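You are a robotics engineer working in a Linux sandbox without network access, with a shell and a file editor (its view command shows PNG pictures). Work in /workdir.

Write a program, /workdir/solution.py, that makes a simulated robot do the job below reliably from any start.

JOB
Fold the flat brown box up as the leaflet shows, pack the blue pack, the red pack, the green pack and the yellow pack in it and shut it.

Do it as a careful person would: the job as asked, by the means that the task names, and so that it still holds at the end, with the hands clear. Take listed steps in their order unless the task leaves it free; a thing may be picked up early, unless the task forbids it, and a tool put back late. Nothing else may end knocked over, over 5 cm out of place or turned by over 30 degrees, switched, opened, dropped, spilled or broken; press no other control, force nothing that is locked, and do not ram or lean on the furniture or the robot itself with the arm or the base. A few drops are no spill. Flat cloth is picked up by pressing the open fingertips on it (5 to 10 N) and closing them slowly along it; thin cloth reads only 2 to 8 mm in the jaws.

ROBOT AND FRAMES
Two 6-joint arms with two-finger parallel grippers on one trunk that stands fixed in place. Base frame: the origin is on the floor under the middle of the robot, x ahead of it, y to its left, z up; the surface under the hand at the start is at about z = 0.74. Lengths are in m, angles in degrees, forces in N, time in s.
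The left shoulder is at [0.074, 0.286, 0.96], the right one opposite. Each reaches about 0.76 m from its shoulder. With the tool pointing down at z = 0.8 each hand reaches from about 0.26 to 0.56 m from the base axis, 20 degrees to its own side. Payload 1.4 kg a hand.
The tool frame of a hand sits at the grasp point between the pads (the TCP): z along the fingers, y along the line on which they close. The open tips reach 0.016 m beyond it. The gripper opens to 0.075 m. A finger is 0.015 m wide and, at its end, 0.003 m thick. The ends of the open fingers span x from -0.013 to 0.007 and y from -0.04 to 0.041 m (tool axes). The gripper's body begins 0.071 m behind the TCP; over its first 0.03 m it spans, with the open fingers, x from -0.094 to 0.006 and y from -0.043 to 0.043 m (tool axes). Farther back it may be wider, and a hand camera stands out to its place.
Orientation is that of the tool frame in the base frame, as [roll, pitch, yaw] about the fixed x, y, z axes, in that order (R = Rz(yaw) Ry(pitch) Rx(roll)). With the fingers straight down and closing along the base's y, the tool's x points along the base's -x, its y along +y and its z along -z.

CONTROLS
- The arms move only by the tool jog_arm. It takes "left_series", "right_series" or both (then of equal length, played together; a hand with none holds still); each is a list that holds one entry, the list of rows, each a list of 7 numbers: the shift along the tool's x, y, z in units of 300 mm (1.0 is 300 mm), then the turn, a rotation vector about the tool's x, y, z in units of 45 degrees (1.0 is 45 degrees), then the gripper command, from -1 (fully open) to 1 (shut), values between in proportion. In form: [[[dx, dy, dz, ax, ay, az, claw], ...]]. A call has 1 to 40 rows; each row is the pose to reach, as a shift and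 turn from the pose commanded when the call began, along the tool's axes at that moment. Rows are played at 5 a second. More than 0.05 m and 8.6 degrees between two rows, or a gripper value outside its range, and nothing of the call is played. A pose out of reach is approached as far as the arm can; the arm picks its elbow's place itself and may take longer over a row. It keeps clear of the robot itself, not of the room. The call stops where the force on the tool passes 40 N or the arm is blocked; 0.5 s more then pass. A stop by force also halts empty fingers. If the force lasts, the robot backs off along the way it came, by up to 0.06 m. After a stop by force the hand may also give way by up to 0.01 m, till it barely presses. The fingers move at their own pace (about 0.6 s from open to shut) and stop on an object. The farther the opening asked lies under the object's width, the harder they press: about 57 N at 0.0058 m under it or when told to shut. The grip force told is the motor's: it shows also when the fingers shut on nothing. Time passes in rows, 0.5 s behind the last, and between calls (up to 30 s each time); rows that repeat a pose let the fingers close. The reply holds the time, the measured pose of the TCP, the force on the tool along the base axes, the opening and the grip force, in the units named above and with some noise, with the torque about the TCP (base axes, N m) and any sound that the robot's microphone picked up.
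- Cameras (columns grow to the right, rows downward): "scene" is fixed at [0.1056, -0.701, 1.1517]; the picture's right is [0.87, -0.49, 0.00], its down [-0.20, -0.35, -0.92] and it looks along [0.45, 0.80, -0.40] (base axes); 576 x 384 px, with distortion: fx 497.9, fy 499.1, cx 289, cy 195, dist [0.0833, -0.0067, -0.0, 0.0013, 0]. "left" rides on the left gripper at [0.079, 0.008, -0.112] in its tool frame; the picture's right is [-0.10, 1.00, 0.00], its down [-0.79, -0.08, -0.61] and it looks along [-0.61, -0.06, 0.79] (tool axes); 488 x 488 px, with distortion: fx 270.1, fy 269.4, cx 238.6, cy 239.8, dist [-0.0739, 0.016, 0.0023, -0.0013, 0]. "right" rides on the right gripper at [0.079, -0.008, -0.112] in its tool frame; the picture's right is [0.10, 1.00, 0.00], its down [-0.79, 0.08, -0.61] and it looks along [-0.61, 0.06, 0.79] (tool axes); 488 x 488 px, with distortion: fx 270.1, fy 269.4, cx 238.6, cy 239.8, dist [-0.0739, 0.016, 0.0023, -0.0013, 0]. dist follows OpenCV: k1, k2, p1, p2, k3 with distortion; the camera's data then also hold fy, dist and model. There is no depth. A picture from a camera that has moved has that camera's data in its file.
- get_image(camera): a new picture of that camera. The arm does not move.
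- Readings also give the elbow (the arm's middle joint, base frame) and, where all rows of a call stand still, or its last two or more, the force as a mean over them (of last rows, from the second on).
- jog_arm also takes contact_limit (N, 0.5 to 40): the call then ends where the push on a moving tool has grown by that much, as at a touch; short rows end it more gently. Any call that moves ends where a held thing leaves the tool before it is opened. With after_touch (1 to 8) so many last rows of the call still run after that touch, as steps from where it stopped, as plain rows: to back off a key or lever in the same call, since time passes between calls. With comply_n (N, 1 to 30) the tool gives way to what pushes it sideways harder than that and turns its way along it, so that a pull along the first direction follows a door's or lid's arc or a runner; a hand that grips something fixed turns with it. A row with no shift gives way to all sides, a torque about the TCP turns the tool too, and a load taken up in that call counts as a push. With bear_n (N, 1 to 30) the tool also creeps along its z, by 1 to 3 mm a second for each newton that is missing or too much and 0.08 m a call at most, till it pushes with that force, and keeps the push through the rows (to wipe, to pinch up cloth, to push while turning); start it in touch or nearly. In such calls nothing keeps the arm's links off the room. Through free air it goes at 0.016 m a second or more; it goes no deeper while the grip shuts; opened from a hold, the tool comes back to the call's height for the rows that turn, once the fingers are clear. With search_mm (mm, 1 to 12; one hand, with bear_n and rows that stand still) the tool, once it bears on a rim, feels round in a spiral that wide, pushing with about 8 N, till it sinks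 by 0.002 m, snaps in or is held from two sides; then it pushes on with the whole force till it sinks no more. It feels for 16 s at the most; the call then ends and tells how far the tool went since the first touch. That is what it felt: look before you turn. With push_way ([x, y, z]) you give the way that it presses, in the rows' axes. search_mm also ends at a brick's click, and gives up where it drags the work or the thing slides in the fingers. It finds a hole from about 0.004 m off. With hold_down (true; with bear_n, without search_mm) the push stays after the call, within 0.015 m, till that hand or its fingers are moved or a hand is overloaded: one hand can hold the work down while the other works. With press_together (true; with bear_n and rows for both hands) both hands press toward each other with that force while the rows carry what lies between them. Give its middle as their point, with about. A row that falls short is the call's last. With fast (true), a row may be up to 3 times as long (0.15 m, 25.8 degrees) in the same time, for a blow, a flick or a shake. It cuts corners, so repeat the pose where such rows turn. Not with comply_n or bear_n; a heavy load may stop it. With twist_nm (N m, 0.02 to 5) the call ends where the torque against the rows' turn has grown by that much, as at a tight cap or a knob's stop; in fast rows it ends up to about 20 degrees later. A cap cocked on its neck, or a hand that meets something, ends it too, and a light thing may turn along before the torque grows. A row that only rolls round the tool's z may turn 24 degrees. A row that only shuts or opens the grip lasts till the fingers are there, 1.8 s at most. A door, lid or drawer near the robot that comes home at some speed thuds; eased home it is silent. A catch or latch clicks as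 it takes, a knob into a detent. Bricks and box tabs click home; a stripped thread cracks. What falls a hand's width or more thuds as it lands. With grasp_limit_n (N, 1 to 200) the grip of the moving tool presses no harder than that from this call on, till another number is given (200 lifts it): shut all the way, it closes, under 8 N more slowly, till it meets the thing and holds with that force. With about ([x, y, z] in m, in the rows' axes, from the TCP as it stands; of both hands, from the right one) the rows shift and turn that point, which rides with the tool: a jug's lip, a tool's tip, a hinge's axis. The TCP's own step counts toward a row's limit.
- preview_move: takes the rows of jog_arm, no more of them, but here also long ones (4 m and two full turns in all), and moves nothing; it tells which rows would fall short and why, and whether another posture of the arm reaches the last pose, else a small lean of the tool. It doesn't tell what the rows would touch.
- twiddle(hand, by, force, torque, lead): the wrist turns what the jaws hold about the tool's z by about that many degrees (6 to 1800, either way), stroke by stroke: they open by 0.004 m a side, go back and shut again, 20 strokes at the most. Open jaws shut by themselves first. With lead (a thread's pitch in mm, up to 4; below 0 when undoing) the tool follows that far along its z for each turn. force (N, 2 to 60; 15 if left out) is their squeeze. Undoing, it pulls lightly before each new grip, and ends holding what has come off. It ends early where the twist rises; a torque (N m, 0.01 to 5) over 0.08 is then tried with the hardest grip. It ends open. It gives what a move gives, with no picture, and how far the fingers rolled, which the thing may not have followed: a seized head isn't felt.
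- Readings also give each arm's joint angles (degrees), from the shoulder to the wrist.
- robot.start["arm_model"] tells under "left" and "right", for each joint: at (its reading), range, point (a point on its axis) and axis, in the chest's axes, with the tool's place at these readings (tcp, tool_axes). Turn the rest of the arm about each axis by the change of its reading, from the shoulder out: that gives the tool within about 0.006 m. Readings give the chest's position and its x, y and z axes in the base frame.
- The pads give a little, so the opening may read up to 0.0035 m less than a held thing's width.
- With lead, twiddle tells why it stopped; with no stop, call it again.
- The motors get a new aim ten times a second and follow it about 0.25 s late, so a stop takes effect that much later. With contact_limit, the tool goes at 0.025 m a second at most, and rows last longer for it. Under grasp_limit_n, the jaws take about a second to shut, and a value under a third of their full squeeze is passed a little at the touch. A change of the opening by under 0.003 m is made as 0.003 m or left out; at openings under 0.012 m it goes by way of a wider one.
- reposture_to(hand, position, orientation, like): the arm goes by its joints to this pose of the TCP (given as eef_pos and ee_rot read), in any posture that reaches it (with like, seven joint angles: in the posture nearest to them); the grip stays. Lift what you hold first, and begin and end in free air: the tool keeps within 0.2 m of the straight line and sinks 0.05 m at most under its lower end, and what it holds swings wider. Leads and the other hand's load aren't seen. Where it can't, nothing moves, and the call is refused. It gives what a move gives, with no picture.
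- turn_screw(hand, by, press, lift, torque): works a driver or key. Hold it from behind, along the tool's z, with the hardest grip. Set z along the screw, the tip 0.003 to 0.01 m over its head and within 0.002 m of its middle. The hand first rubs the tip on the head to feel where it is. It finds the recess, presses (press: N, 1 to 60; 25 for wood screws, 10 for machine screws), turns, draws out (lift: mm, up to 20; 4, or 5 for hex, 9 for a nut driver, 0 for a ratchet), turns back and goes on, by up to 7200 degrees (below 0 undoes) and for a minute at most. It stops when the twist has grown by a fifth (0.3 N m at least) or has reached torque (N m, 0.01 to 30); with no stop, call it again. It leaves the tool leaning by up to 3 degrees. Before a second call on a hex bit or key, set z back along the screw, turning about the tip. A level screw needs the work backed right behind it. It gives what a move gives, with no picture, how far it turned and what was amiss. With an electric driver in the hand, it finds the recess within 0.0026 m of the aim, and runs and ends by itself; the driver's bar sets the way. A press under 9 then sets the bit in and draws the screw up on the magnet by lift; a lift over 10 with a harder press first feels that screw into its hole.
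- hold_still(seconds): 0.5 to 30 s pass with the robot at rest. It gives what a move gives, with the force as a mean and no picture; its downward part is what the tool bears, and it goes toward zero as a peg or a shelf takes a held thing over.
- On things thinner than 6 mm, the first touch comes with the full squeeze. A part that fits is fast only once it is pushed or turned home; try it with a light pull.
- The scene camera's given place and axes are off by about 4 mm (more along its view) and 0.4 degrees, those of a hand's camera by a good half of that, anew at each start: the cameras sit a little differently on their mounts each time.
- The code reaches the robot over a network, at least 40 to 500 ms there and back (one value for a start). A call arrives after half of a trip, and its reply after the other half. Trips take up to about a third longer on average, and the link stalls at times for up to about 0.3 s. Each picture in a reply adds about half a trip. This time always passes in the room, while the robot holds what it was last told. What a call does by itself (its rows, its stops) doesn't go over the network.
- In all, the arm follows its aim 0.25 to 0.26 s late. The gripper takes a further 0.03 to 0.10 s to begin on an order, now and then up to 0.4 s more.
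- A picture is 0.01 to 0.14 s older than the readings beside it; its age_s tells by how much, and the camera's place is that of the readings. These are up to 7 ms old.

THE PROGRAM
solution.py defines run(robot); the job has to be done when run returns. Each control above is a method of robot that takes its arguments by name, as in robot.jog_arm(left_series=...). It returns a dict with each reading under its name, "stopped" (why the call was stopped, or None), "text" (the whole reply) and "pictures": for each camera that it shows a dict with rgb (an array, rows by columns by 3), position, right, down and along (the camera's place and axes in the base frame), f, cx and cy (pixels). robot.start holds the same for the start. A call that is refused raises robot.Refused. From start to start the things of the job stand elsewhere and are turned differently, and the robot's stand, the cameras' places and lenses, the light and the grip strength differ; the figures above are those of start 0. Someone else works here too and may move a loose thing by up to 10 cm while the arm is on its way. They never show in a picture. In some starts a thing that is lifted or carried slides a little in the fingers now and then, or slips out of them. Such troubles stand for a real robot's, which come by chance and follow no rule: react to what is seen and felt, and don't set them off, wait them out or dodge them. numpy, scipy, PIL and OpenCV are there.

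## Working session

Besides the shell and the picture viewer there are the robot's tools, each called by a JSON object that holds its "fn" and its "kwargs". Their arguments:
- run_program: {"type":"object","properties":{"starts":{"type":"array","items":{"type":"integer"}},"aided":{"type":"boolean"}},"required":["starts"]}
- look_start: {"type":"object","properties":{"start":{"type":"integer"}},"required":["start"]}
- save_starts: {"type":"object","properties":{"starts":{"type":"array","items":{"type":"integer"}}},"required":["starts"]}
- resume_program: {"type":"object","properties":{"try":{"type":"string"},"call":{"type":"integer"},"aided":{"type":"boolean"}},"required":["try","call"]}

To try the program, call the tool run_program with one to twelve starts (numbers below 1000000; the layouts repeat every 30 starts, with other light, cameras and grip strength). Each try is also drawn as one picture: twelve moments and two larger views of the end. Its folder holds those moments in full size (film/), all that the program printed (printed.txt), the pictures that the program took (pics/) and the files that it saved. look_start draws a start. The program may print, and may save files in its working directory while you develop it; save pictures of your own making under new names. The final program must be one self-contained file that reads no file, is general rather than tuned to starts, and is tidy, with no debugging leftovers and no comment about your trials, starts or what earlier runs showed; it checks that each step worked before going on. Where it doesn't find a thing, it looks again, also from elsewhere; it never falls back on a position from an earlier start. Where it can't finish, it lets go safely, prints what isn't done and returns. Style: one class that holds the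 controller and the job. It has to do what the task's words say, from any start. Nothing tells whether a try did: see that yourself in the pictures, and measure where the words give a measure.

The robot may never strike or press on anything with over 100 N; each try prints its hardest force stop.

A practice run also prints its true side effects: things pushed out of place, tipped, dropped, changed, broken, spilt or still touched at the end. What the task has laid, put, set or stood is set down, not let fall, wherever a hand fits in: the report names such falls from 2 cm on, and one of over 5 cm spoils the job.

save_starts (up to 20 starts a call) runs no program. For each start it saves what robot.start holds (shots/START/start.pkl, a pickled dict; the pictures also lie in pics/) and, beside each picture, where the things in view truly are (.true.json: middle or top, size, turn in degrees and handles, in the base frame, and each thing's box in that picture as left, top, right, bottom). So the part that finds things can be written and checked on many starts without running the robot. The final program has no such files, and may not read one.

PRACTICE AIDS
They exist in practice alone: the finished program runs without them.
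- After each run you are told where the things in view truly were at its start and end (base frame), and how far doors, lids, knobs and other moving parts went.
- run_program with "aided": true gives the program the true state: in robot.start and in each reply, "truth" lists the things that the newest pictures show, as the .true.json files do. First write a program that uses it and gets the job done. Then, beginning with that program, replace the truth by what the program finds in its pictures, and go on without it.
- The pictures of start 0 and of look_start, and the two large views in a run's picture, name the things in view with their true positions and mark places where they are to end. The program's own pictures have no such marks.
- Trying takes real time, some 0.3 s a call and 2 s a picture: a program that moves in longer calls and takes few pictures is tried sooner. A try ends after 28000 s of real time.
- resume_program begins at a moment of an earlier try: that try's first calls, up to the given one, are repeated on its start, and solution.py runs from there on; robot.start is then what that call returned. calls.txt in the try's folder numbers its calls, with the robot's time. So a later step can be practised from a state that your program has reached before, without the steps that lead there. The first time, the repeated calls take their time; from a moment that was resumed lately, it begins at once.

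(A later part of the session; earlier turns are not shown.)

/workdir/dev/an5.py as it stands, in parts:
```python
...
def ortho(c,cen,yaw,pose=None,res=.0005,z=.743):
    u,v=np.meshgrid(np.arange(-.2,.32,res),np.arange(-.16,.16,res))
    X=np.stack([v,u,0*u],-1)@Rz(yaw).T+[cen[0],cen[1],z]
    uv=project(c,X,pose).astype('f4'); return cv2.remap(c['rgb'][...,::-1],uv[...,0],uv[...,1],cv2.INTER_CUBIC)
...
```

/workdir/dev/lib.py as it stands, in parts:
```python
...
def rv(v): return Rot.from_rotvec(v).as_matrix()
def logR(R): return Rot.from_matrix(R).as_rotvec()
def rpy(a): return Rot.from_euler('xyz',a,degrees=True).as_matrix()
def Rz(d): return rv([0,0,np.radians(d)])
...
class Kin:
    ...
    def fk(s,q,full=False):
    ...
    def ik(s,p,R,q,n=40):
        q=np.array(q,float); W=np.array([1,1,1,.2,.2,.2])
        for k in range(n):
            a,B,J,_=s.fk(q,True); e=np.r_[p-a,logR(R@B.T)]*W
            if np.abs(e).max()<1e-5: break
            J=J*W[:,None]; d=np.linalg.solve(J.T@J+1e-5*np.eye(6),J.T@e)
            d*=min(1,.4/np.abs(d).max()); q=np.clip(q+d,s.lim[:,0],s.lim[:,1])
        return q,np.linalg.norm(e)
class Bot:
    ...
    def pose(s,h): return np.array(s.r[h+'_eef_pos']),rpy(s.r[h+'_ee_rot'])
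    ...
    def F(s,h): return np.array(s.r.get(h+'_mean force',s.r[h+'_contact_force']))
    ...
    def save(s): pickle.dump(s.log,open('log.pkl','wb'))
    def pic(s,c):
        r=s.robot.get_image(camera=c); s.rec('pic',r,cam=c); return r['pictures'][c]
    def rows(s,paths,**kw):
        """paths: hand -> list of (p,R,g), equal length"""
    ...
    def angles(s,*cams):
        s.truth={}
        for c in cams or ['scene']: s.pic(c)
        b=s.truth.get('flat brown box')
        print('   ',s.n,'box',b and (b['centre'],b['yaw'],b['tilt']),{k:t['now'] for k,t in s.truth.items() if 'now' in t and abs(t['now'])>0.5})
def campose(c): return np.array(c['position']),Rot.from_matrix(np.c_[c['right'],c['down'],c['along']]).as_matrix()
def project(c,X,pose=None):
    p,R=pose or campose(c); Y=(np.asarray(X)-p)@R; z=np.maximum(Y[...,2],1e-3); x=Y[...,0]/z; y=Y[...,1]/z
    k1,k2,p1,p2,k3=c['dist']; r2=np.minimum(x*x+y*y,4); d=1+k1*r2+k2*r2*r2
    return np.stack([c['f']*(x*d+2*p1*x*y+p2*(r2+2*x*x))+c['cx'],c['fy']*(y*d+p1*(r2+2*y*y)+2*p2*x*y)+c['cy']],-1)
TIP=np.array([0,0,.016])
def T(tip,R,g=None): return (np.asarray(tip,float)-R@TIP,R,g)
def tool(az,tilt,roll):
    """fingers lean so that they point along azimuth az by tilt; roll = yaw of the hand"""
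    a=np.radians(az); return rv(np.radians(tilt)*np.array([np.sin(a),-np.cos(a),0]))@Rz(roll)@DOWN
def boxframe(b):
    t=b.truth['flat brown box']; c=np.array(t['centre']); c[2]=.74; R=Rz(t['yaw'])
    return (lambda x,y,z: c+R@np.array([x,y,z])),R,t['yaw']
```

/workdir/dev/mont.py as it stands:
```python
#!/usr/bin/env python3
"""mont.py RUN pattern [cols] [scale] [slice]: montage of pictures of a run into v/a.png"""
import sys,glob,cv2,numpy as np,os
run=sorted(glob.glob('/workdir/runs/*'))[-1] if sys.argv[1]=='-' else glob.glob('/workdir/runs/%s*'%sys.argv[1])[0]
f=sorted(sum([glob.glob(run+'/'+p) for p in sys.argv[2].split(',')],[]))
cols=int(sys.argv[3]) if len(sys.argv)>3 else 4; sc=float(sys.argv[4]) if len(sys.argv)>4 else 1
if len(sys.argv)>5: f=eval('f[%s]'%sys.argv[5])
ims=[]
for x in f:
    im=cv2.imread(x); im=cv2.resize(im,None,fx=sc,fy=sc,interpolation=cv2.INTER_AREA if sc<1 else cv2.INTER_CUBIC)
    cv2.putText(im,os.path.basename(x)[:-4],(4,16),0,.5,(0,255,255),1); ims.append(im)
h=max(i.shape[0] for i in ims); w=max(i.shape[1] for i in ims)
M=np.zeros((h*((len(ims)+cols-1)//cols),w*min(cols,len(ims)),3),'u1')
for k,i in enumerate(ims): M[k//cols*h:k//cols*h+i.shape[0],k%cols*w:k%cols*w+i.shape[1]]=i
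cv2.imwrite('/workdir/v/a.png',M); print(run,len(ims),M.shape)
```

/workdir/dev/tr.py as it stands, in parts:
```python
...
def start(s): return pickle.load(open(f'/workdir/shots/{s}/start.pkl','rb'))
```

View /workdir/v/a.png

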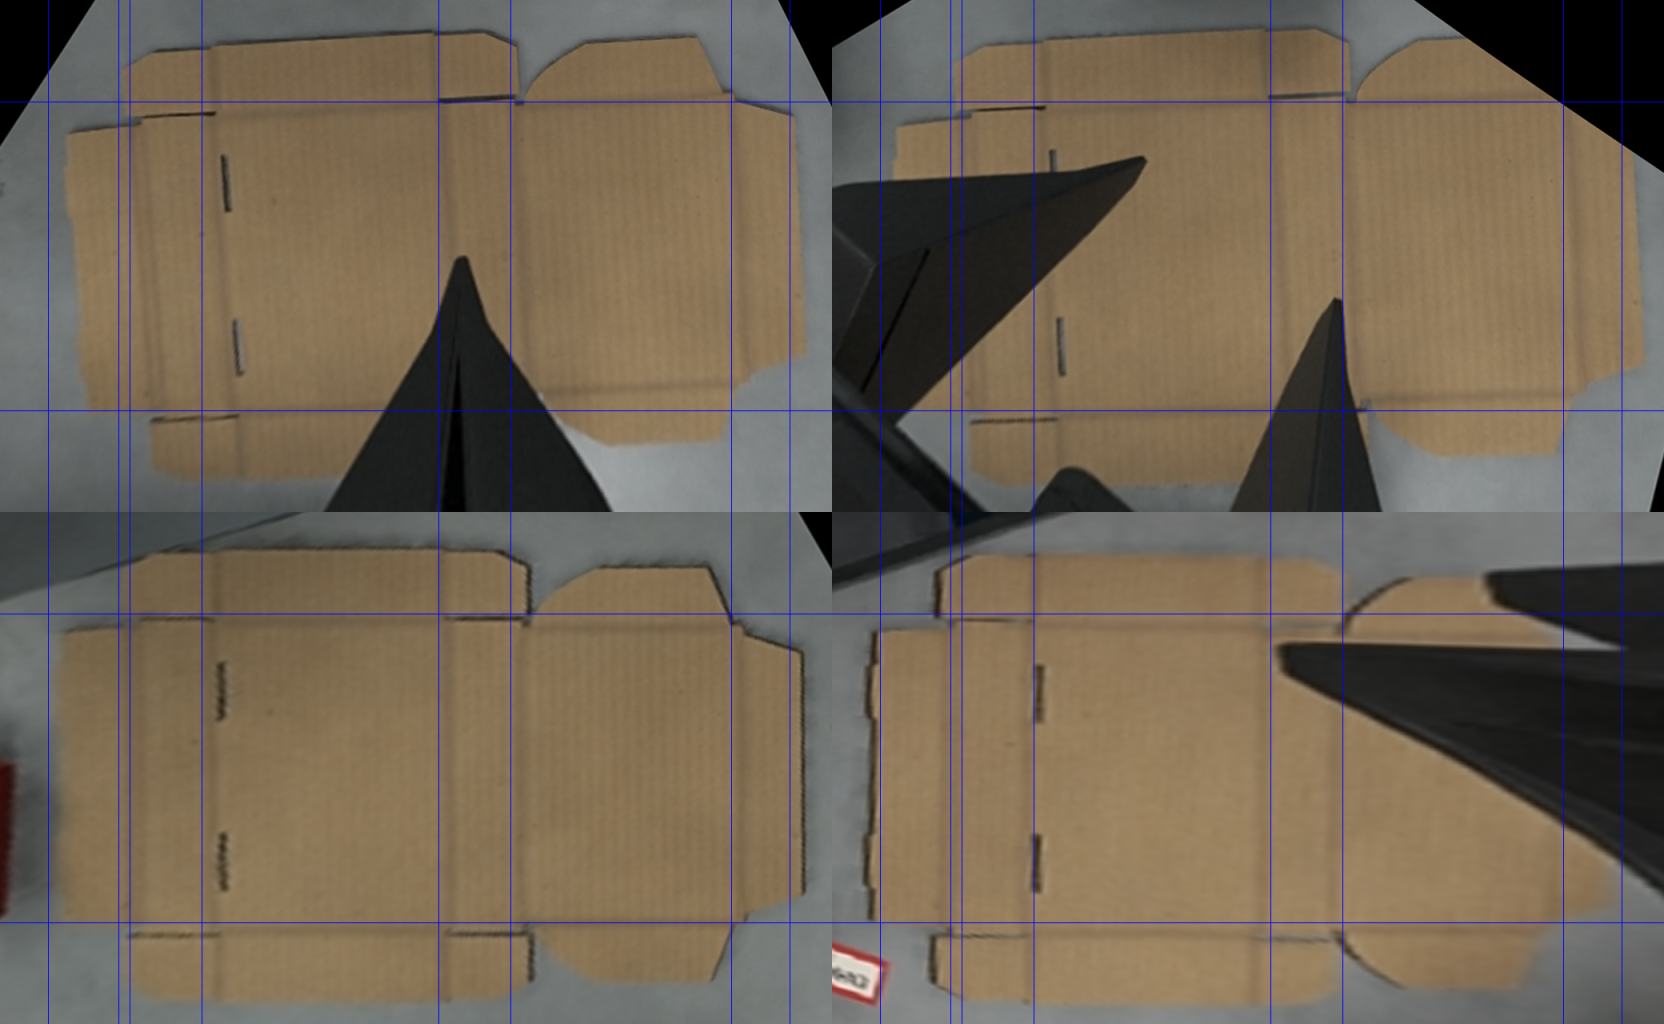

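```bash
cd /workdir/dev; cat > flat.py <<'E'
from lib import *; import cv2
from scipy.ndimage import map_coordinates
HALF=np.array([(0,-167),(36,-167),(37,-170),(70,-170),(71,-167),(89,-167),(89,-124),(96,-124),(96,-119),(96.5,-127),(131,-127),(140,-108),(140,-72),(141.5,-72),(141.5,72),(140,72),(140,103),(131,122),(98,122),(93,124),(104,131),(113,140),(122,152),(129,166),(129,234),(94,249),(92,256),(87,258),(75,293.5),(0,293.5)])/1e3
def samples(half,step=.004):
    P=[];N=[]
    for a,b in zip(half[:-1],half[1:]):
        L=np.linalg.norm(b-a)
        if L<.0075: continue
        n=max(1,int(L/step)); t=(np.arange(n)+.5)/n; t=(.002+t*(L-.004))/L
        P.append(a+t[:,None]*(b-a)); N.append(np.tile([(b-a)[1]/L,-(b-a)[0]/L],(n,1)))
    P=np.vstack(P);N=np.vstack(N); return np.r_[P,P*[-1,1]],np.r_[N,N*[-1,1]]
def fit(c,cen,yaw,pose=None,half=HALF):
    P,N=samples(half); Rb=Rz(yaw); X=np.c_[P,0*P[:,0]]@Rb.T+[cen[0],cen[1],.743]; Nn=np.c_[N,0*N[:,0]]@Rb.T
    im=c['rgb'].astype('f4'); br=cv2.GaussianBlur(im[...,0]-im[...,2],(0,0),.7); lum=cv2.blur(im.max(2),(3,3)); dark=cv2.dilate(cv2.morphologyEx((lum<62).astype('u1'),cv2.MORPH_OPEN,np.ones((6,6),'u1')),np.ones((5,5),'u1'))
    p0,R0=pose or campose(c); x=np.zeros(6)
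    ps=lambda x:(p0+x[:3],rv(x[3:])@R0)
    for rng in (24,16,10,6,4,3,3):
        uv=project(c,X,ps(x)); n=project(c,X+Nn*.001,ps(x))-uv; t=project(c,X+np.cross([0,0,1],Nn)*.001,ps(x))-uv; t/=np.linalg.norm(t,axis=1)[:,None]
        m=np.c_[t[:,1],-t[:,0]]; m*=np.sign((m*n).sum(1))[:,None]
        d=np.arange(-rng-1,rng+1.01,.5); S=uv[:,None]+d[None,:,None]*m[:,None]
        v=map_coordinates(br,[S[...,1],S[...,0]],order=1,mode='nearest'); g=v[:,:-2]-v[:,2:]; d=d[1:-1]
        j=g[:,1:-1].argmax(1)+1; i=np.arange(len(j)); a,b,e=g[i,j-1],g[i,j],g[i,j+1]
        off=d[j]+.5*np.clip(.5*(a-e)/np.minimum(a-2*b+e,-1e-6),-1,1); tgt=uv+off[:,None]*m
        ok=(b>6)&(tgt>3).all(1)&(tgt<np.array(br.shape[::-1])-4).all(1); ok&=map_coordinates(dark,[tgt[:,1],tgt[:,0]],order=0)==0
        for it in range(4):
            res=lambda x:((project(c,X[ok],ps(x))-tgt[ok])*m[ok]).sum(1)
            r=res(x); J=np.stack([(res(x+np.eye(6)[k]*1e-5)-r)/1e-5 for k in range(6)],1); w=1/(1+(r/(rng/5))**2)
            Pr=np.diag(1/np.r_[[.02]*3,[.1]*3]**2); Hs=J.T@(J*w[:,None])+Pr; x-=np.linalg.solve(Hs,J.T@(w*r)+Pr@x)
    r=res(x); return ps(x),ok.sum(),np.median(np.abs(r)),np.linalg.inv(Hs)
if __name__=='__main__':
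    from an5 import ortho
    L=pickle.load(open('/workdir/runs/004_start14/log.pkl','rb')); acc=0;W=0;out=[]
    for e in L:
        if e['kind']=='pic' and e['cam']=='left':
            c=e['r']['pictures']['left']; pose,n,r,C=fit(c,[.405,.094],-1.6); p0,R0=campose(c)
            tp=np.array(e['read']['left_eef_pos']); tt=pose[0]+pose[1]@R0.T@(tp-p0)
            print(e['n'],n,round(r,2),'tcp err',np.round((tt-tp)*1e3,1),'rot',np.degrees(logR(pose[1]@R0.T)).round(1),'sd',(np.sqrt(np.diag(C))[:3]*1e3).round(1),e['read']['left_joint angles'])
            if n>120 and r<.6:
                o=ortho(c,[.405,.094],-1.6,pose,.00025).astype('f4'); u,v=np.meshgrid(np.arange(-.2,.32,.00025),np.arange(-.16,.16,.00025))
                X=np.stack([v,u,0*u],-1)@Rz(-1.6).T+[.405,.094,.743]; D=X-pose[0]; w=(np.abs(D[...,2])/np.linalg.norm(D,axis=-1)**2)**4
                w*=cv2.erode((cv2.morphologyEx((o.max(2)>62).astype('u1'),cv2.MORPH_CLOSE,np.ones((25,25),'u1'))),np.ones((21,21),'u1'))
                acc=acc+o*w[...,None]; W=W+w
    im=(acc/(W[...,None]+1e-9)).astype('u1')[:660].copy()
    cv2.polylines(im,[np.round(np.c_[(HALF[:,1]+.2),(.16-HALF[:,0])]/.00025*8).astype('i4')],False,(255,0,0),1,cv2.LINE_AA,3)
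    for y in (-.126,-.119,-.074,.074,.119,.257): cv2.line(im,(int((y+.2)/.00025),600),(int((y+.2)/.00025),900),(255,0,0))
    cv2.imwrite('/workdir/v/a.png',im[:,80:2000])
E
python3 flat.py
```

```text
3 96 0.12 tcp err [-2.7  0.7  3. ] rot [-0.2  1.  -3.2] sd [3.4 1.9 1.7] [12.5, 19.7, 0.0, 118.5, 27.4, 112.8, 3.3]
6 155 0.17 tcp err [-10.3  -0.7   7.8] rot [ 2.1 -2.5 -1.6] sd [3.6 3.  2.3] [14.1, 23.9, 0.0, 101.8, 34.7, 78.7, -12.2]
8 133 0.12 tcp err [3.1 0.7 1. ] rot [-0.2  1.5 -2.7] sd [1.5 0.4 0.6] [32.2, 37.3, 0.0, 93.6, 50.8, 113.3, -5.9]
10 198 0.17 tcp err [-4.7 -3.7  2.3] rot [ 0.6  0.1 -3.6] sd [0.8 0.7 1.3] [13.1, -10.4, 0.0, 129.1, 43.3, 98.8, 44.6]
13 176 0.17 tcp err [-1.3 -1.9  4.1] rot [-1.  -2.2 -3.2] sd [0.8 0.7 0.8] [-7.6, 20.9, 0.0, 119.6, 42.3, 72.1, 28.5]
15 251 0.26 tcp err [0.5 0.6 0. ] rot [-1.4  0.1 -2.9] sd [0.7 0.7 0.4] [30.9, 32.7, 0.0, 86.4, 71.3, 98.8, -2.0]
17 203 0.17 tcp err [-2.1  0.7  3.9] rot [-0.5 -1.5 -3.1] sd [1.1 0.5 0.5] [1.2, 33.6, 0.0, 80.0, 63.5, 79.2, -26.7]
20 188 0.32 tcp err [1.4 1.8 1.1] rot [ 0.  -1.  -3.5] sd [0.3 0.5 0.7] [21.5, 13.4, 0.0, 132.4, 18.3, 84.7, -17.3]
22 185 0.22 tcp err [-0.8  2.5  2.8] rot [-1.  -1.8 -3.4] sd [1.6 1.3 0.8] [12.9, 43.0, 0.0, 69.8, 68.9, 76.0, -14.0]
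24 169 0.17 tcp err [-2.5 -2.7  3.1] rot [-1.2 -0.  -3.5] sd [1.2 0.6 0.9] [9.1, 25.9, 0.0, 100.2, 55.9, 93.2, 30.5]
27 183 0.19 tcp err [-4.  -1.1  2. ] rot [-1.3  0.1 -3.4] sd [1.7 0.9 1.5] [15.4, 18.9, 0.0, 96.6, 68.3, 101.8, 41.3]
29 307 0.28 tcp err [-2.4 -1.3  1.7] rot [-0.5 -1.1 -3.5] sd [0.5 0.6 0.5] [11.5, 10.3, 0.0, 111.9, 54.8, 82.0, 14.9]
31 165 0.15 tcp err [-4.8 -1.8  1.4] rot [ 0.1  0.8 -3.5] sd [0.6 0.9 1.2] [25.3, 9.1, 0.0, 126.3, 36.2, 109.9, 70.8]
34 128 0.11 tcp err [-2.1 -1.   3.2] rot [ 0.2  0.5 -3.4] sd [3.  1.9 1.7] [10.1, 32.1, 0.0, 91.4, 41.3, 99.4, -2.6]
36 189 0.15 tcp err [ 2.3 -0.4  2.1] rot [-1.3 -1.3 -3.3] sd [0.4 0.3 0.4] [1.5, 27.9, 0.0, 113.0, 45.2, 81.6, -22.3]
38 155 0.14 tcp err [-0.1  1.4 -0.4] rot [ 0.6 -1.5 -3.2] sd [1.9 2.2 0.8] [10.2, 9.7, 0.0, 123.5, 23.9, 76.7, 18.9]
41 121 0.14 tcp err [-9.8 -0.2  5.1] rot [-0.9  0.7 -4.1] sd [5.3 2.5 2. ] [23.9, 40.2, 0.0, 86.5, 51.9, 112.7, 50.9]
43 148 0.18 tcp err [-7.8 -4.4  6.9] rot [ 1.7 -2.3 -2.1] sd [3.2 3.6 2.2] [15.6, 40.8, 0.0, 73.0, 57.2, 76.1, -5.3]
45 218 0.17 tcp err [-0.2  0.4  1.2] rot [ 0.7  0.4 -3.4] sd [0.3 0.3 0.5] [30.4, 11.1, 0.0, 132.0, 23.1, 103.0, 5.0]
48 146 0.13 tcp err [-11.   -5.3   3.7] rot [ 2.7 -2.6 -1.3] sd [3.6 3.5 1.2] [18.7, 14.8, 0.0, 121.1, 12.7, 78.6, -5.9]
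50 255 0.24 tcp err [-2.4 -1.1  2.1] rot [ 0.6 -1.3 -3.6] sd [0.4 0.5 0.7] [-1.5, -12.6, 0.0, 134.8, 33.0, 81.5, -11.0]
52 198 0.2 tcp err [1.5 0.3 0.5] rot [-0.6 -0.1 -3.3] sd [0.4 0.5 0.7] [28.1, 16.8, 0.0, 124.3, 34.6, 98.1, -17.9]
55 169 0.19 tcp err [-4.2 -4.6  3. ] rot [ 0.   1.2 -3.6] sd [0.5 0.7 1. ] [11.5, -3.8, 0.0, 130.5, 39.8, 112.2, 33.2]
57 147 0.14 tcp err [-4.2 -0.8  2.7] rot [ 0.5  0.6 -3.6] sd [2.8 2.8 3.4] [11.3, 9.3, 0.0, 125.1, 22.0, 110.4, -4.1]
```

View /workdir/v/a.png

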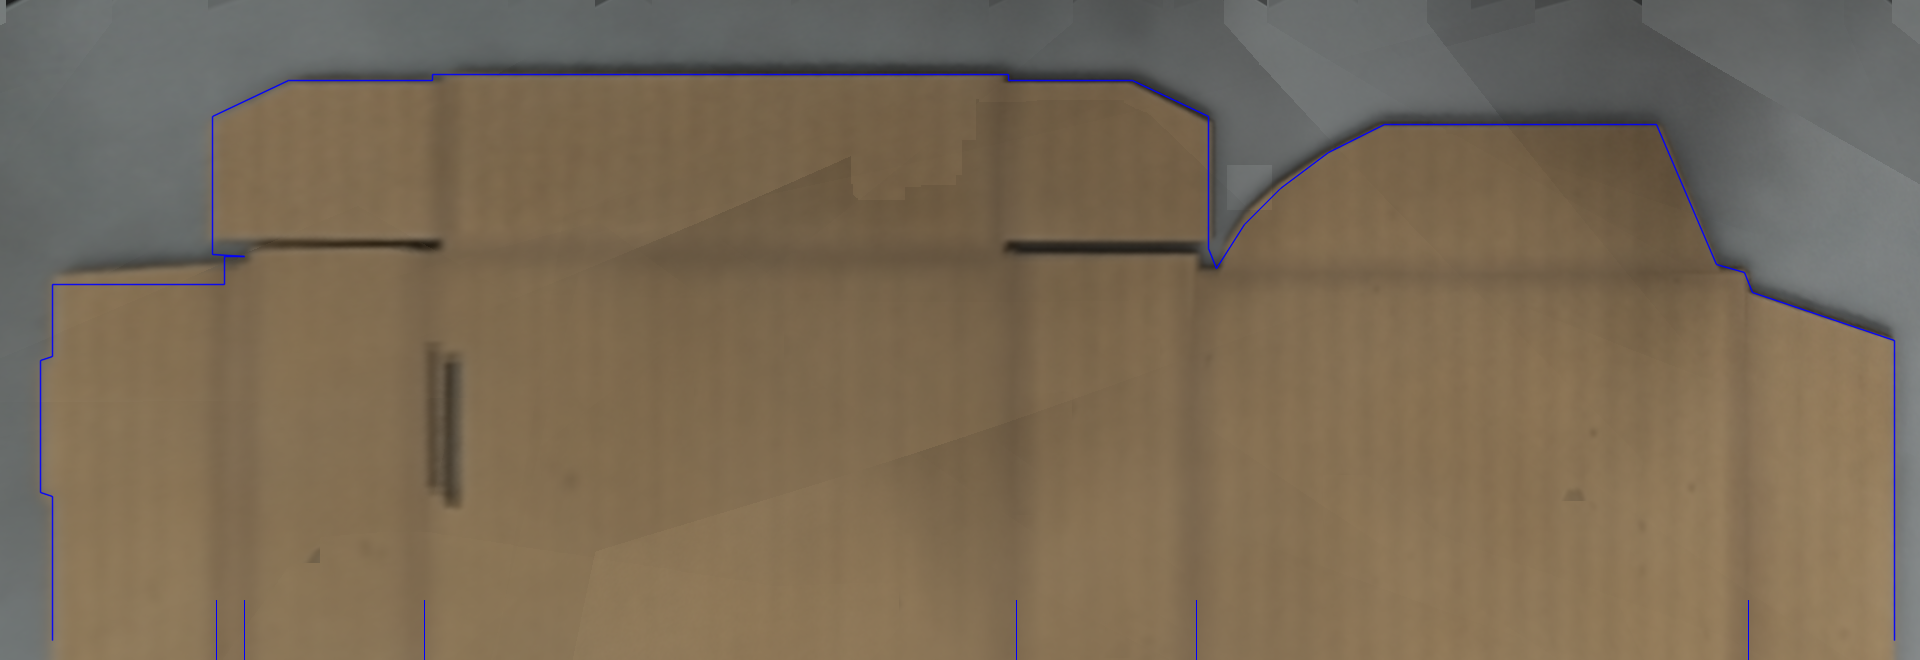

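```bash
cd /workdir; cat >> dev/lib.py <<'E'
KP=np.array([80,80,80,10,10,10.]); FR=np.radians([.3,1.1,.95,.7,.72,.65])
class Bot2(Bot):
    """waypoints are (tip,R,g,F): tip place, orientation, grip, force to exert"""
    def __init__(s,robot,model=None):
        super().__init__(robot,model)
        s.des={h:(s.tip(h),s.pose(h)[1],s.grip[h],np.zeros(3)) for h in H}; s.qd={h:s.q(h) for h in H}; s.fo={h:np.zeros(6) for h in H}
    def tip(s,h): p,R=s.pose(h); return p+R@TIP
    def mv(s,left=None,right=None,step=.025,ang=5,hold=0,**kw):
        W={h:(w if isinstance(w,list) else [w]) for h,w in zip(H,(left,right)) if w is not None}
        cur={h:s.des[h] for h in W}; paths={h:[] for h in W}
        for i in range(max(len(w) for w in W.values())):
            nxt={}
            for h,w in W.items():
                t=w[min(i,len(w)-1)]; t=tuple(t)+(None,)*(4-len(t))
                nxt[h]=tuple(cur[h][j] if t[j] is None else (np.array(t[j],float) if j!=2 else t[j]) for j in range(4))
            n=int(np.ceil(max(1e-6,max(max(np.linalg.norm(nxt[h][0]-cur[h][0])/step,np.linalg.norm(nxt[h][3]-cur[h][3])/2,np.degrees(np.linalg.norm(logR(cur[h][1].T@nxt[h][1])))/ang) for h in W))))
            for h in W:
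                a,b=cur[h],nxt[h]; w=logR(a[1].T@b[1]); k_=s.kin[h]
                for k in range(1,n+1):
                    tip=a[0]+(b[0]-a[0])*k/n; R=a[1]@rv(w*k/n); F=a[3]+(b[3]-a[3])*k/n
                    q,e=k_.ik(tip-R@TIP,R,s.qd[h])
                    if e>1e-3: s.save(); raise RuntimeError('unreachable %s %s %s'%(h,tip,np.degrees(q).round()))
                    J=k_.fk(q,True)[2]; tau=J.T@np.r_[F,np.cross(R@TIP,F)]
                    s.fo[h]=np.clip(s.fo[h]+6*(q-s.qd[h]),-FR,FR); s.qd[h]=q
                    paths[h].append(k_.fk(q+s.fo[h]+tau/KP)+(b[2],))
            cur=nxt
        s.des.update(cur)
        for h in W: paths[h]+= [paths[h][-1]]*hold
        return s.rows(paths,**kw)
    def show(s,h,tag=''):
        p=s.tip(h); R=s.pose(h)[1]; c,C=s.des[h][:2]; qc,_=s.kin[h].ik(*s.cmd[h],s.q(h))
        print(tag,s.n,h[0],'tip',p,'err',np.round((p-c)*1e3,1),'rot',np.round(np.degrees(logR(R@C.T)),1),'F',s.F(h).round(1),'dq',np.degrees(qc-s.q(h)).round(1))
E
cat > solution.py <<'E'
import sys; sys.path.insert(0,'/workdir/dev')
from lib import *
def run(robot):
    sys.stdout=open('out.txt','w',buffering=1)
    b=Bot2(robot); b.angles()
    B,RB,yaw=boxframe(b)
    Rr=tool(70,30,60); Rl=tool(yaw,25,-90+yaw)
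    b.mv(left=(B(-.16,.04,.12),Rl,1),right=(B(0,-.12,.12),Rr,1))
    b.mv(left=(B(-.152,.03,.01),Rl,1),right=(B(0.02,-.055,.01),Rr,1),hold=2); b.show('left'); b.show('right')
    b.mv(left=(B(-.152,.03,-.005),None,1,[0,0,-1]),right=(B(0.02,-.055,-.003),None,1,[0,0,-1]),hold=2,step=.005); b.show('left'); b.show('right')
    for f in (4,8): b.mv(right=(None,None,1,[0,0,-f]),hold=2); b.show('right')
    b.pic('left')
    for x,f in ((.147,.5),(.142,1),(.142,2),(.142,3)):
        b.mv(left=(B(-x,.03,-.005),Rl,1,RB@[f,0,-1]),hold=2,step=.005); b.show('left')
    b.angles('left','right')
    for z,f in ((-.005,3),(0,3),(.005,2),(.015,1),(.025,0)):
        b.mv(left=(B(-.142+max(z,0)*.7,.03,z),Rl,1,RB@[f,0,.3]),hold=2,step=.005); b.show('left'); b.angles('left')
    for x in (.105,.09,.075,.06):
        b.mv(left=(B(-x,.03,.022),Rl,1,[0,0,0]),hold=2,step=.005); b.show('left'); b.angles('left')
        b.mv(left=(B(-.15,.03,.022),Rl,1),hold=2,step=.01); b.angles('left')
    b.save()
E
```

```text
(no output)
```

{"fn": "run_program", "kwargs": {"starts": [2], "aided": true}}

```text
start 2: the program ran to its end; ended at 58 s after 39 calls; force stops 0; side effects: kit box is still touched; picture: runs/009_start2/film.png
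truly, at the start (base frame, m): flat brown box middle [0.476, 0.093, 0.741], turned -10.0 degrees; blue pack middle [0.39, -0.184, 0.755], turned -106.0 degrees; flat brown box inside top [0.476, 0.094, 0.743], turned -10.0 degrees; red pack middle [0.357, -0.336, 0.754], turned -83.0 degrees; green pack middle [0.598, -0.235, 0.75], turned -100.0 degrees; yellow pack middle [0.592, -0.311, 0.749], turned -106.0 degrees; flat brown box left front ear middle [0.342, 0.015, 0.741], turned to -0.0 degrees (shut 90.0, open 0.0); flat brown box left side middle [0.359, 0.113, 0.741], turned to 0.0 degrees (shut 90.0, open 0.0); flat brown box left back ear middle [0.375, 0.207, 0.741], turned to 0.0 degrees (shut 90.0, open 0.0); flat brown box front wall middle [0.46, -0.003, 0.741], turned to -0.0 degrees (shut 90.0, open 0.0); flat brown box wall top middle [0.455, -0.028, 0.741], turned to -0.0 degrees (shut 90.0, open 0.0); flat brown box inner wall middle [0.451, -0.053, 0.741], turned to 0.0 degrees (shut 90.0, open 0.0); flat brown box back wall middle [0.492, 0.188, 0.741], turned to -0.0 degrees (shut 90.0, open 0.0); flat brown box left lid wing middle [0.401, 0.299, 0.741], turned to 0.0 degrees (shut 90.0, open 0.0); flat brown box right front ear middle [0.577, -0.025, 0.741], turned to -0.0 degrees (shut 90.0, open 0.0); flat brown box right side middle [0.593, 0.072, 0.741], turned to 0.0 degrees (shut 90.0, open 0.0)
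truly, at the end (base frame, m): flat brown box middle [0.476, 0.093, 0.741], turned -10.0 degrees; blue pack middle [0.39, -0.184, 0.755], turned -106.0 degrees; flat brown box inside top [0.477, 0.095, 0.743], turned -10.0 degrees; red pack middle [0.357, -0.336, 0.754], turned -83.0 degrees; green pack middle [0.598, -0.235, 0.75], turned -100.0 degrees; yellow pack middle [0.592, -0.311, 0.749], turned -106.0 degrees; flat brown box front wall middle [0.46, -0.003, 0.741], turned to 0.0 degrees (shut 90.0, open 0.0); flat brown box wall top middle [0.456, -0.028, 0.741], turned to -0.0 degrees (shut 90.0, open 0.0); flat brown box left side middle [0.359, 0.113, 0.741], turned to 0.0 degrees (shut 90.0, open 0.0); flat brown box left back ear middle [0.375, 0.208, 0.742], turned to -0.0 degrees (shut 90.0, open 0.0); flat brown box inner wall middle [0.451, -0.053, 0.742], turned to -0.0 degrees (shut 90.0, open 0.0); flat brown box right front ear middle [0.577, -0.025, 0.741], turned to 0.0 degrees (shut 90.0, open 0.0); flat brown box right side middle [0.594, 0.073, 0.741], turned to 0.0 degrees (shut 90.0, open 0.0); flat brown box left front ear middle [0.342, 0.015, 0.741], turned to 0.0 degrees (shut 90.0, open 0.0); flat brown box back wall middle [0.492, 0.188, 0.741], turned to -0.0 degrees (shut 90.0, open 0.0); flat brown box left lid wing middle [0.401, 0.3, 0.741], turned to 0.0 degrees (shut 90.0, open 0.0)
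truly, parts that move: flat brown box left front ear turns from 90 (shut) to 0 (open) degrees: -0 at the start, -0 to -0 on the way, 0 at the end; flat brown box left side turns from 90 (shut) to 0 (open) degrees: 0 at the start, 0 to 0 on the way, 0 at the end; flat brown box left back ear turns from 90 (shut) to 0 (open) degrees: 0 at the start, 0 to 0 on the way, -0 at the end; flat brown box front wall turns from 90 (shut) to 0 (open) degrees: -0 at the start, -0 to -0 on the way, 0 at the end; flat brown box wall top turns from 90 (shut) to 0 (open) degrees: -0 at the start, -0 to -0 on the way, -0 at the end; flat brown box inner wall turns from 90 (shut) to 0 (open) degrees: 0 at the start, 0 to 0 on the way, -0 at the end; flat brown box back wall turns from 90 (shut) to 0 (open) degrees: -0 at the start, -0 to -0 on the way, -0 at the end; flat brown box left lid wing turns from 90 (shut) to 0 (open) degrees: 0 at the start, 0 to 0 on the way, 0 at the end
```

```bash
cd /workdir; ./o; dev/mont.py - 'pics/*.png' 5 .7 4:14
```

```text
    1 box ([0.476, 0.093, 0.741], -10.0, 0) {}
 3 l tip [0.3272 0.152  0.7465] err [-4.3  3.  -3.5] rot [0.4 0.6 0.2] F [ 0.2 -0.1  0.7] dq [ 0.2  0.6  0.5 -0.8  0.8  0.3]
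 3 r tip [0.4854 0.0341 0.7488] err [-0.7 -1.3 -1.2] rot [-0.   0.2 -0.1] F [-2.1 -1.5  0.3] dq [ 0.5  1.2 -1.3 -0.5  0.8  0.6]
 4 l tip [0.3257 0.1544 0.735 ] err [-5.8  5.4  0. ] rot [1.2 0.5 0.3] F [-3.5 -0.1  8.2] dq [-0.1  1.8  0.5 -1.5 -0.5  0.2]
 4 r tip [0.4833 0.0321 0.7385] err [-2.9 -3.3  1.5] rot [-0.4  0.5 -0.4] F [-0.2 -0.9  2.8] dq [ 0.4  2.1  0.5 -0.8  0.7  0.4]
 5 r tip [0.4828 0.0315 0.7379] err [-3.4 -3.8  0.9] rot [-0.6  0.6 -0.5] F [-0.6 -1.5  6.5] dq [0.4 3.2 1.  0.4 1.2 0.2]
 6 r tip [0.4828 0.0304 0.7372] err [-3.4 -5.   0.2] rot [-0.9  0.5 -0.6] F [-0.9 -1.9 11.6] dq [0.4 4.7 1.6 2.1 1.7 0.1]
 8 l tip [0.3265 0.1545 0.7352] err [-9.9  6.5  0.2] rot [ 2.2  1.3 -0.3] F [-7.8  1.3 10.8] dq [-1.2  1.9 -1.4 -2.3 -1.7 -1. ]
 9 l tip [0.3269 0.1547 0.7356] err [-14.4   7.5   0.6] rot [ 2.6  2.1 -0.7] F [-10.2   0.7  13.7] dq [-1.6  2.4 -1.7 -3.8 -1.4 -1.1]
 10 l tip [0.3272 0.1547 0.7357] err [-14.2   7.5   0.7] rot [ 2.8  2.3 -0.6] F [-12.1   1.5  14. ] dq [-1.5  2.1 -1.6 -5.6 -1.  -1.3]
 11 l tip [0.3274 0.1545 0.7355] err [-14.    7.3   0.5] rot [ 2.8  2.2 -0.5] F [-12.6   1.5  14.8] dq [-1.6  2.  -1.9 -6.8 -0.7 -1.5]
    13 box ([0.476, 0.093, 0.741], -10.0, 0) {}
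 14 l tip [0.357  0.1373 0.7441] err [15.7 -9.9  9.1] rot [-1.7 -3.1 -0.2] F [-4.5  0.5  5.2] dq [-0.3  0.9 -0.6 -0.7 -0.1 -0.8]
    15 box ([0.476, 0.093, 0.741], -10.0, 0) {}
 16 l tip [0.3622 0.1332 0.752 ] err [ 20.8 -14.   12. ] rot [-2.4 -4.  -0.2] F [-0.3 -0.4 -1.2] dq [-0.3 -1.2 -0.4  0.3 -0.1 -0.5]
    17 box ([0.476, 0.093, 0.741], -10.0, 0) {}
 18 l tip [0.3586 0.1371 0.7537] err [13.8 -9.4  8.7] rot [-1.4 -2.9 -0.2] F [-0.5 -0.1 -1. ] dq [-0.4 -1.2 -0.6  0.4 -0.6 -0.6]
    19 box ([0.476, 0.093, 0.741], -10.0, 0) {}
 20 l tip [0.3593 0.1407 0.7596] err [ 7.6 -4.7  4.6] rot [-0.5 -1.8 -0.3] F [-0.8  0.1 -1.4] dq [-0.4 -1.2 -0.9  0.9 -0.9 -0.3]
    21 box ([0.476, 0.093, 0.741], -10.0, 0) {}
 22 l tip [0.3598 0.1427 0.7656] err [ 1.2 -1.5  0.6] rot [-0.2 -0.3 -0.3] F [-0.2  0.2 -1. ] dq [-0.4 -1.2 -0.9  0.8 -0.6 -0.5]
    23 box ([0.476, 0.093, 0.741], -10.0, 0) {}
 24 l tip [0.3779 0.1394 0.7612] err [ 0.1 -1.3 -0.8] rot [-0.1 -0.1 -0.4] F [-1.3  0.9  0.8] dq [-0.4  0.9 -1.1  1.1 -0.6 -0.4]
    25 box ([0.476, 0.093, 0.741], -10.0, 0) {}
    27 box ([0.476, 0.093, 0.741], -10.0, 0) {}
 28 l tip [0.3928 0.1369 0.761 ] err [ 0.3 -1.3 -1. ] rot [ 0.3  0.  -0.2] F [-1.3  0.4  0.4] dq [-0.6  0.6 -0.6  0.6 -0.9 -0.6]
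    29 box ([0.476, 0.093, 0.741], -10.0, 0) {}
    31 box ([0.476, 0.093, 0.741], -10.0, 0) {}
 32 l tip [0.4072 0.1354 0.7613] err [-0.1 -0.2 -0.7] rot [ 0.2 -0.2 -0.1] F [-1.   0.5  0.6] dq [-0.4  1.  -1.   1.  -1.  -0.7]
    33 box ([0.476, 0.093, 0.741], -10.0, 0) {}
    35 box ([0.476, 0.093, 0.741], -10.0, 0) {}
 36 l tip [0.4215 0.1317 0.761 ] err [-0.6 -1.2 -1. ] rot [ 0.3 -0.2 -0.4] F [-1.   0.   0.6] dq [-0.7  0.8 -1.   1.  -0.9 -0.5]
    37 box ([0.476, 0.093, 0.741], -10.0, 0) {}
    39 box ([0.476, 0.093, 0.741], -10.0, 0) {}
/workdir/runs/009_start2 10 (684, 1710, 3)
```

View /workdir/v/a.png

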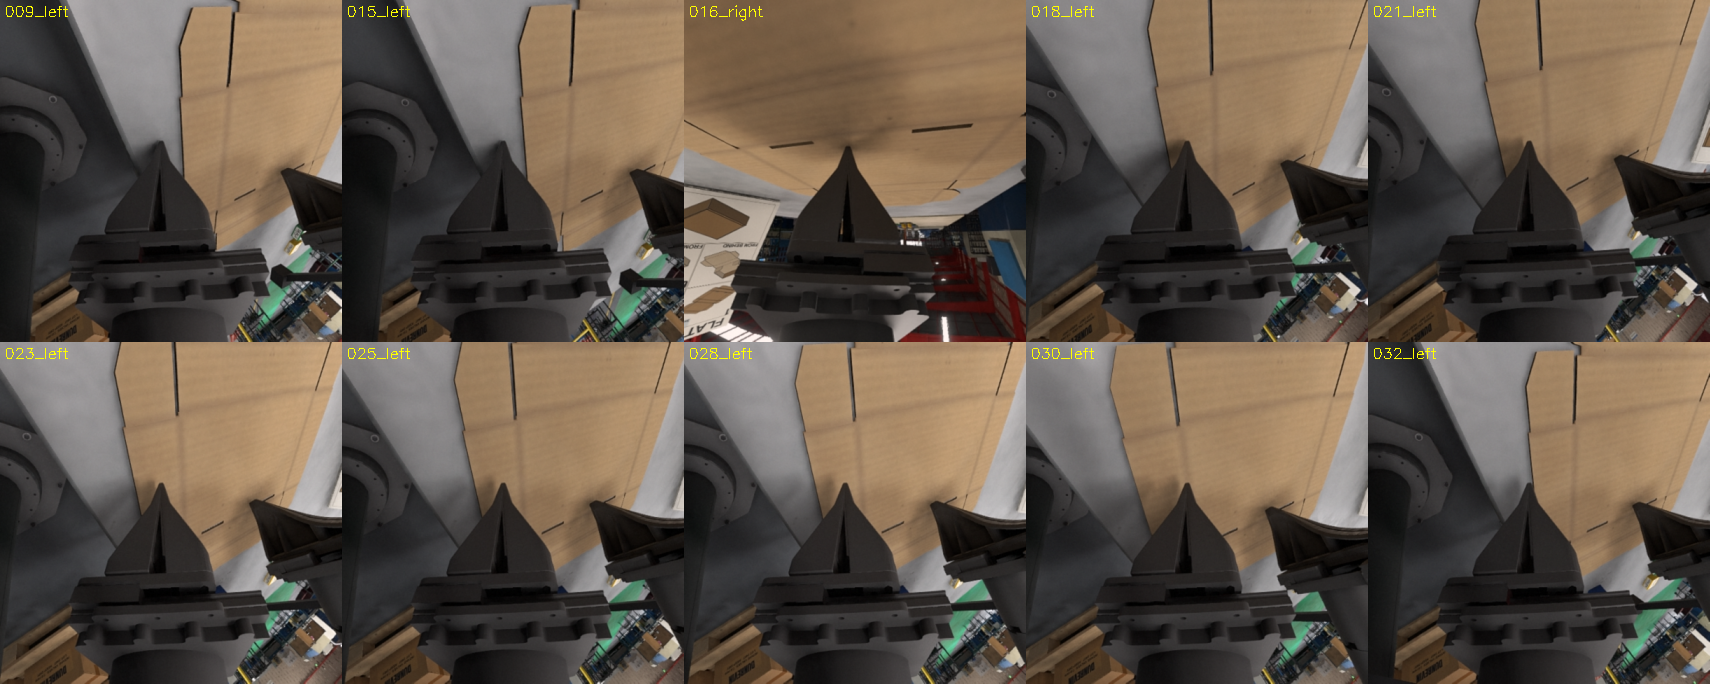

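```bash
cd /workdir/dev; cat > an4.py <<'E'
from lib import *; from tr import *
import sys,glob
run=glob.glob('/workdir/runs/%s*'%sys.argv[1])[0]; st=start(int(run.split('start')[-1])%30)
L=pickle.load(open(run+'/log.pkl','rb'))
for h in H:
    k=Kin(st['arm_model'][h],np.array(st['chest position']))
    for e in L:
        if e['kind']!='jog' or h+'_mean force' not in e['r'] or not int(sys.argv[2])<=e['n']<=int(sys.argv[3]): continue
        r=e['r']; q=np.radians(np.array(r[h+'_joint angles'])[IDX]); p,R,J,P=k.fk(q,True)
        qc,_=k.ik(*e['cmd'][h],q); qm,_=k.ik(np.array(r[h+'_eef_pos']),rpy(r[h+'_ee_rot']),q)
        tau=-J.T@np.r_[r[h+'_mean force'],r[h+'_torque']]
        print(h[0],e['n'],np.degrees(qc-qm).round(2),tau.round(2),r[h+'_torque'])
E
python3 an4.py 009 3 14
```

```text
l 3 [ 0.18  0.72  0.46 -0.67  0.74  0.29] [-0.02  0.21  0.19  0.05 -0.03  0.04] [0.01, 0.04, -0.02]
l 4 [-0.1   1.77  0.48 -1.51 -0.44  0.26] [-0.59  1.71  0.22 -0.07 -0.2   0.03] [-0.06, 0.03, -0.05]
l 5 [-0.1   1.76  0.4  -1.34 -0.49  0.28] [-0.56  1.52 -0.05 -0.2  -0.21  0.04] [-0.03, 0.04, -0.07]
l 6 [-0.09  1.75  0.42 -1.35 -0.48  0.29] [-0.62  1.66  0.17 -0.1  -0.15  0.02] [-0.06, 0.08, -0.05]
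l 8 [-1.18  1.97 -1.39 -2.33 -1.61 -0.98] [-0.79  1.58 -1.17 -0.84 -0.19 -0.17] [-0.09, 0.04, 0.0]
l 9 [-1.54  2.41 -1.78 -3.97 -1.39 -1.11] [-1.33  2.06 -1.33 -1.05 -0.06 -0.2 ] [-0.09, 0.07, -0.02]
l 10 [-1.54  2.21 -1.69 -5.7  -0.91 -1.3 ] [-1.46  1.76 -2.14 -1.47  0.03 -0.23] [-0.13, 0.08, -0.09]
l 11 [-1.7   1.93 -1.89 -6.77 -0.71 -1.67] [-1.49  1.86 -2.21 -1.54  0.01 -0.26] [-0.11, 0.11, -0.06]
l 14 [-0.3   0.98 -0.75 -0.68 -0.07 -0.66] [-0.54  0.81 -0.66 -0.42 -0.08 -0.09] [0.01, 0.03, 0.03]
r 3 [ 0.4   1.16 -1.33 -0.52  0.81  0.6 ] [-0.12 -0.35 -0.79 -0.59  0.05  0.  ] [-0.02, 0.0, 0.06]
r 4 [ 0.39  2.13  0.42 -0.78  0.78  0.38] [ 0.29  1.25  0.53 -0.01  0.01 -0.01] [0.01, 0.02, 0.0]
r 5 [0.34 3.26 0.96 0.4  1.13 0.2 ] [0.37 3.03 1.39 0.09 0.1  0.01] [0.02, 0.0, 0.04]
r 6 [0.36 4.75 1.7  2.   1.66 0.14] [ 0.49  5.57  2.71  0.31  0.2  -0.  ] [0.02, -0.01, 0.04]
r 8 [0.35 4.71 1.76 1.98 1.66 0.14] [ 0.42  5.5   2.64  0.27  0.2  -0.02] [0.01, -0.03, 0.02]
r 9 [0.35 4.71 1.76 1.98 1.66 0.14] [ 0.39  5.49  2.64  0.27  0.24 -0.05] [0.04, -0.01, 0.0]
r 10 [0.36 4.69 1.8  1.96 1.66 0.14] [ 0.35  5.61  2.59  0.18  0.26 -0.04] [0.03, -0.01, 0.02]
r 11 [0.36 4.68 1.79 1.98 1.66 0.14] [ 0.5   6.1   2.91  0.27  0.16 -0.01] [-0.05, -0.04, 0.01]
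r 14 [ 0.37  4.73  1.73  2.    1.68 -0.03] [0.56 6.4  2.84 0.1  0.22 0.  ] [-0.01, -0.02, 0.06]
```

```bash
cd /workdir; cat > solution.py <<'E'
import sys; sys.path.insert(0,'/workdir/dev')
from lib import *
def run(robot):
    sys.stdout=open('out.txt','w',buffering=1)
    b=Bot2(robot); b.angles()
    B,RB,yaw=boxframe(b)
    Rr=tool(70,30,60); Rl=tool(yaw,8,-90+yaw)
    b.mv(left=(B(-.16,.04,.12),Rl,1),right=(B(0,-.12,.12),Rr,1))
    b.mv(left=(B(-.146,.03,.01),Rl,1),right=(B(0.02,-.055,.01),Rr,1),hold=2); b.show('left'); b.show('right')
    b.mv(right=(B(0.02,-.055,-.001),None,1,[0,0,-8]),hold=2,step=.005); b.show('right')
    for z in np.arange(.004,-.008,-.0015):
        b.mv(left=(B(-.146,.03,z),),hold=2); b.show('left')
        if b.F('left')[2]>2: break
    b.pic('left'); z+=.0005
    for x,f in ((.143,0),(.141,1),(.141,2),(.141,3),(.141,4)):
        b.mv(left=(B(-x,.03,z),Rl,1,RB@[f,0,0]),hold=2,step=.005); b.show('left')
    b.angles('left','right')
    for dz,f in ((.002,4),(.005,3.5),(.01,3),(.015,2),(.025,1)):
        b.mv(left=(B(-.141+dz*dz/.09,.03,z+dz),Rl,1,RB@[f,0,.3]),hold=2,step=.005); b.show('left'); b.angles('left')
    for x in (.12,.105,.09,.075,.06):
        b.mv(left=(B(-x,.03,.022),Rl,1,[0,0,0]),hold=2,step=.005); b.show('left'); b.angles('left')
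        b.mv(left=(B(-.15,.03,.022),Rl,1),hold=2,step=.01); b.angles('left')
    b.save()
E
```

```text
(no output)
```

{"fn": "run_program", "kwargs": {"starts": [2], "aided": true}}

```text
start 2: the program ran to its end; ended at 68 s after 47 calls; force stops 0; side effects: kit box is still touched; picture: runs/010_start2/film.png
truly, at the start (base frame, m): flat brown box middle [0.476, 0.093, 0.741], turned -10.0 degrees; blue pack middle [0.39, -0.184, 0.755], turned -106.0 degrees; flat brown box inside top [0.476, 0.094, 0.743], turned -10.0 degrees; red pack middle [0.357, -0.336, 0.754], turned -83.0 degrees; green pack middle [0.598, -0.235, 0.75], turned -100.0 degrees; yellow pack middle [0.592, -0.311, 0.749], turned -106.0 degrees; flat brown box left front ear middle [0.342, 0.015, 0.741], turned to -0.0 degrees (shut 90.0, open 0.0); flat brown box left side middle [0.359, 0.113, 0.741], turned to 0.0 degrees (shut 90.0, open 0.0); flat brown box left back ear middle [0.375, 0.207, 0.741], turned to 0.0 degrees (shut 90.0, open 0.0); flat brown box front wall middle [0.46, -0.003, 0.741], turned to -0.0 degrees (shut 90.0, open 0.0); flat brown box wall top middle [0.455, -0.028, 0.741], turned to -0.0 degrees (shut 90.0, open 0.0); flat brown box inner wall middle [0.451, -0.053, 0.741], turned to 0.0 degrees (shut 90.0, open 0.0); flat brown box back wall middle [0.492, 0.188, 0.741], turned to -0.0 degrees (shut 90.0, open 0.0); flat brown box left lid wing middle [0.401, 0.299, 0.741], turned to 0.0 degrees (shut 90.0, open 0.0); flat brown box right front ear middle [0.577, -0.025, 0.741], turned to -0.0 degrees (shut 90.0, open 0.0); flat brown box right side middle [0.593, 0.072, 0.741], turned to 0.0 degrees (shut 90.0, open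 0.0)
truly, at the end (base frame, m): flat brown box middle [0.481, 0.094, 0.741], turned -12.0 degrees; blue pack middle [0.39, -0.184, 0.755], turned -106.0 degrees; flat brown box inside top [0.481, 0.096, 0.743], turned -12.0 degrees; red pack middle [0.357, -0.336, 0.754], turned -83.0 degrees; green pack middle [0.598, -0.235, 0.75], turned -100.0 degrees; yellow pack middle [0.592, -0.311, 0.749], turned -106.0 degrees; flat brown box front wall middle [0.461, -0.001, 0.742], turned to 0.0 degrees (shut 90.0, open 0.0); flat brown box left side middle [0.364, 0.118, 0.741], turned to 0.0 degrees (shut 90.0, open 0.0); flat brown box wall top middle [0.456, -0.026, 0.742], turned to -0.0 degrees (shut 90.0, open 0.0); flat brown box inner wall middle [0.451, -0.051, 0.742], turned to -0.0 degrees (shut 90.0, open 0.0); flat brown box left back ear middle [0.384, 0.212, 0.742], turned to 0.0 degrees (shut 90.0, open 0.0); flat brown box right front ear middle [0.577, -0.027, 0.742], turned to 0.0 degrees (shut 90.0, open 0.0); flat brown box right side middle [0.597, 0.07, 0.742], turned to 0.0 degrees (shut 90.0, open 0.0); flat brown box left front ear middle [0.344, 0.021, 0.742], turned to 0.0 degrees (shut 90.0, open 0.0); flat brown box back wall middle [0.5, 0.189, 0.741], turned to -0.0 degrees (shut 90.0, open 0.0); flat brown box left lid wing middle [0.413, 0.303, 0.742], turned to 0.0 degrees (shut 90.0, open 0.0)
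truly, parts that move: flat brown box left front ear turns from 90 (shut) to 0 (open) degrees: -0 at the start, -0 to -0 on the way, 0 at the end; flat brown box left side turns from 90 (shut) to 0 (open) degrees: 0 at the start, 0 to 0 on the way, 0 at the end; flat brown box left back ear turns from 90 (shut) to 0 (open) degrees: 0 at the start, 0 to 0 on the way, 0 at the end; flat brown box front wall turns from 90 (shut) to 0 (open) degrees: -0 at the start, -0 to -0 on the way, 0 at the end; flat brown box wall top turns from 90 (shut) to 0 (open) degrees: -0 at the start, -0 to -0 on the way, -0 at the end; flat brown box inner wall turns from 90 (shut) to 0 (open) degrees: 0 at the start, 0 to 0 on the way, -0 at the end; flat brown box back wall turns from 90 (shut) to 0 (open) degrees: -0 at the start, -0 to -0 on the way, -0 at the end; flat brown box left lid wing turns from 90 (shut) to 0 (open) degrees: 0 at the start, 0 to 0 on the way, 0 at the end
```

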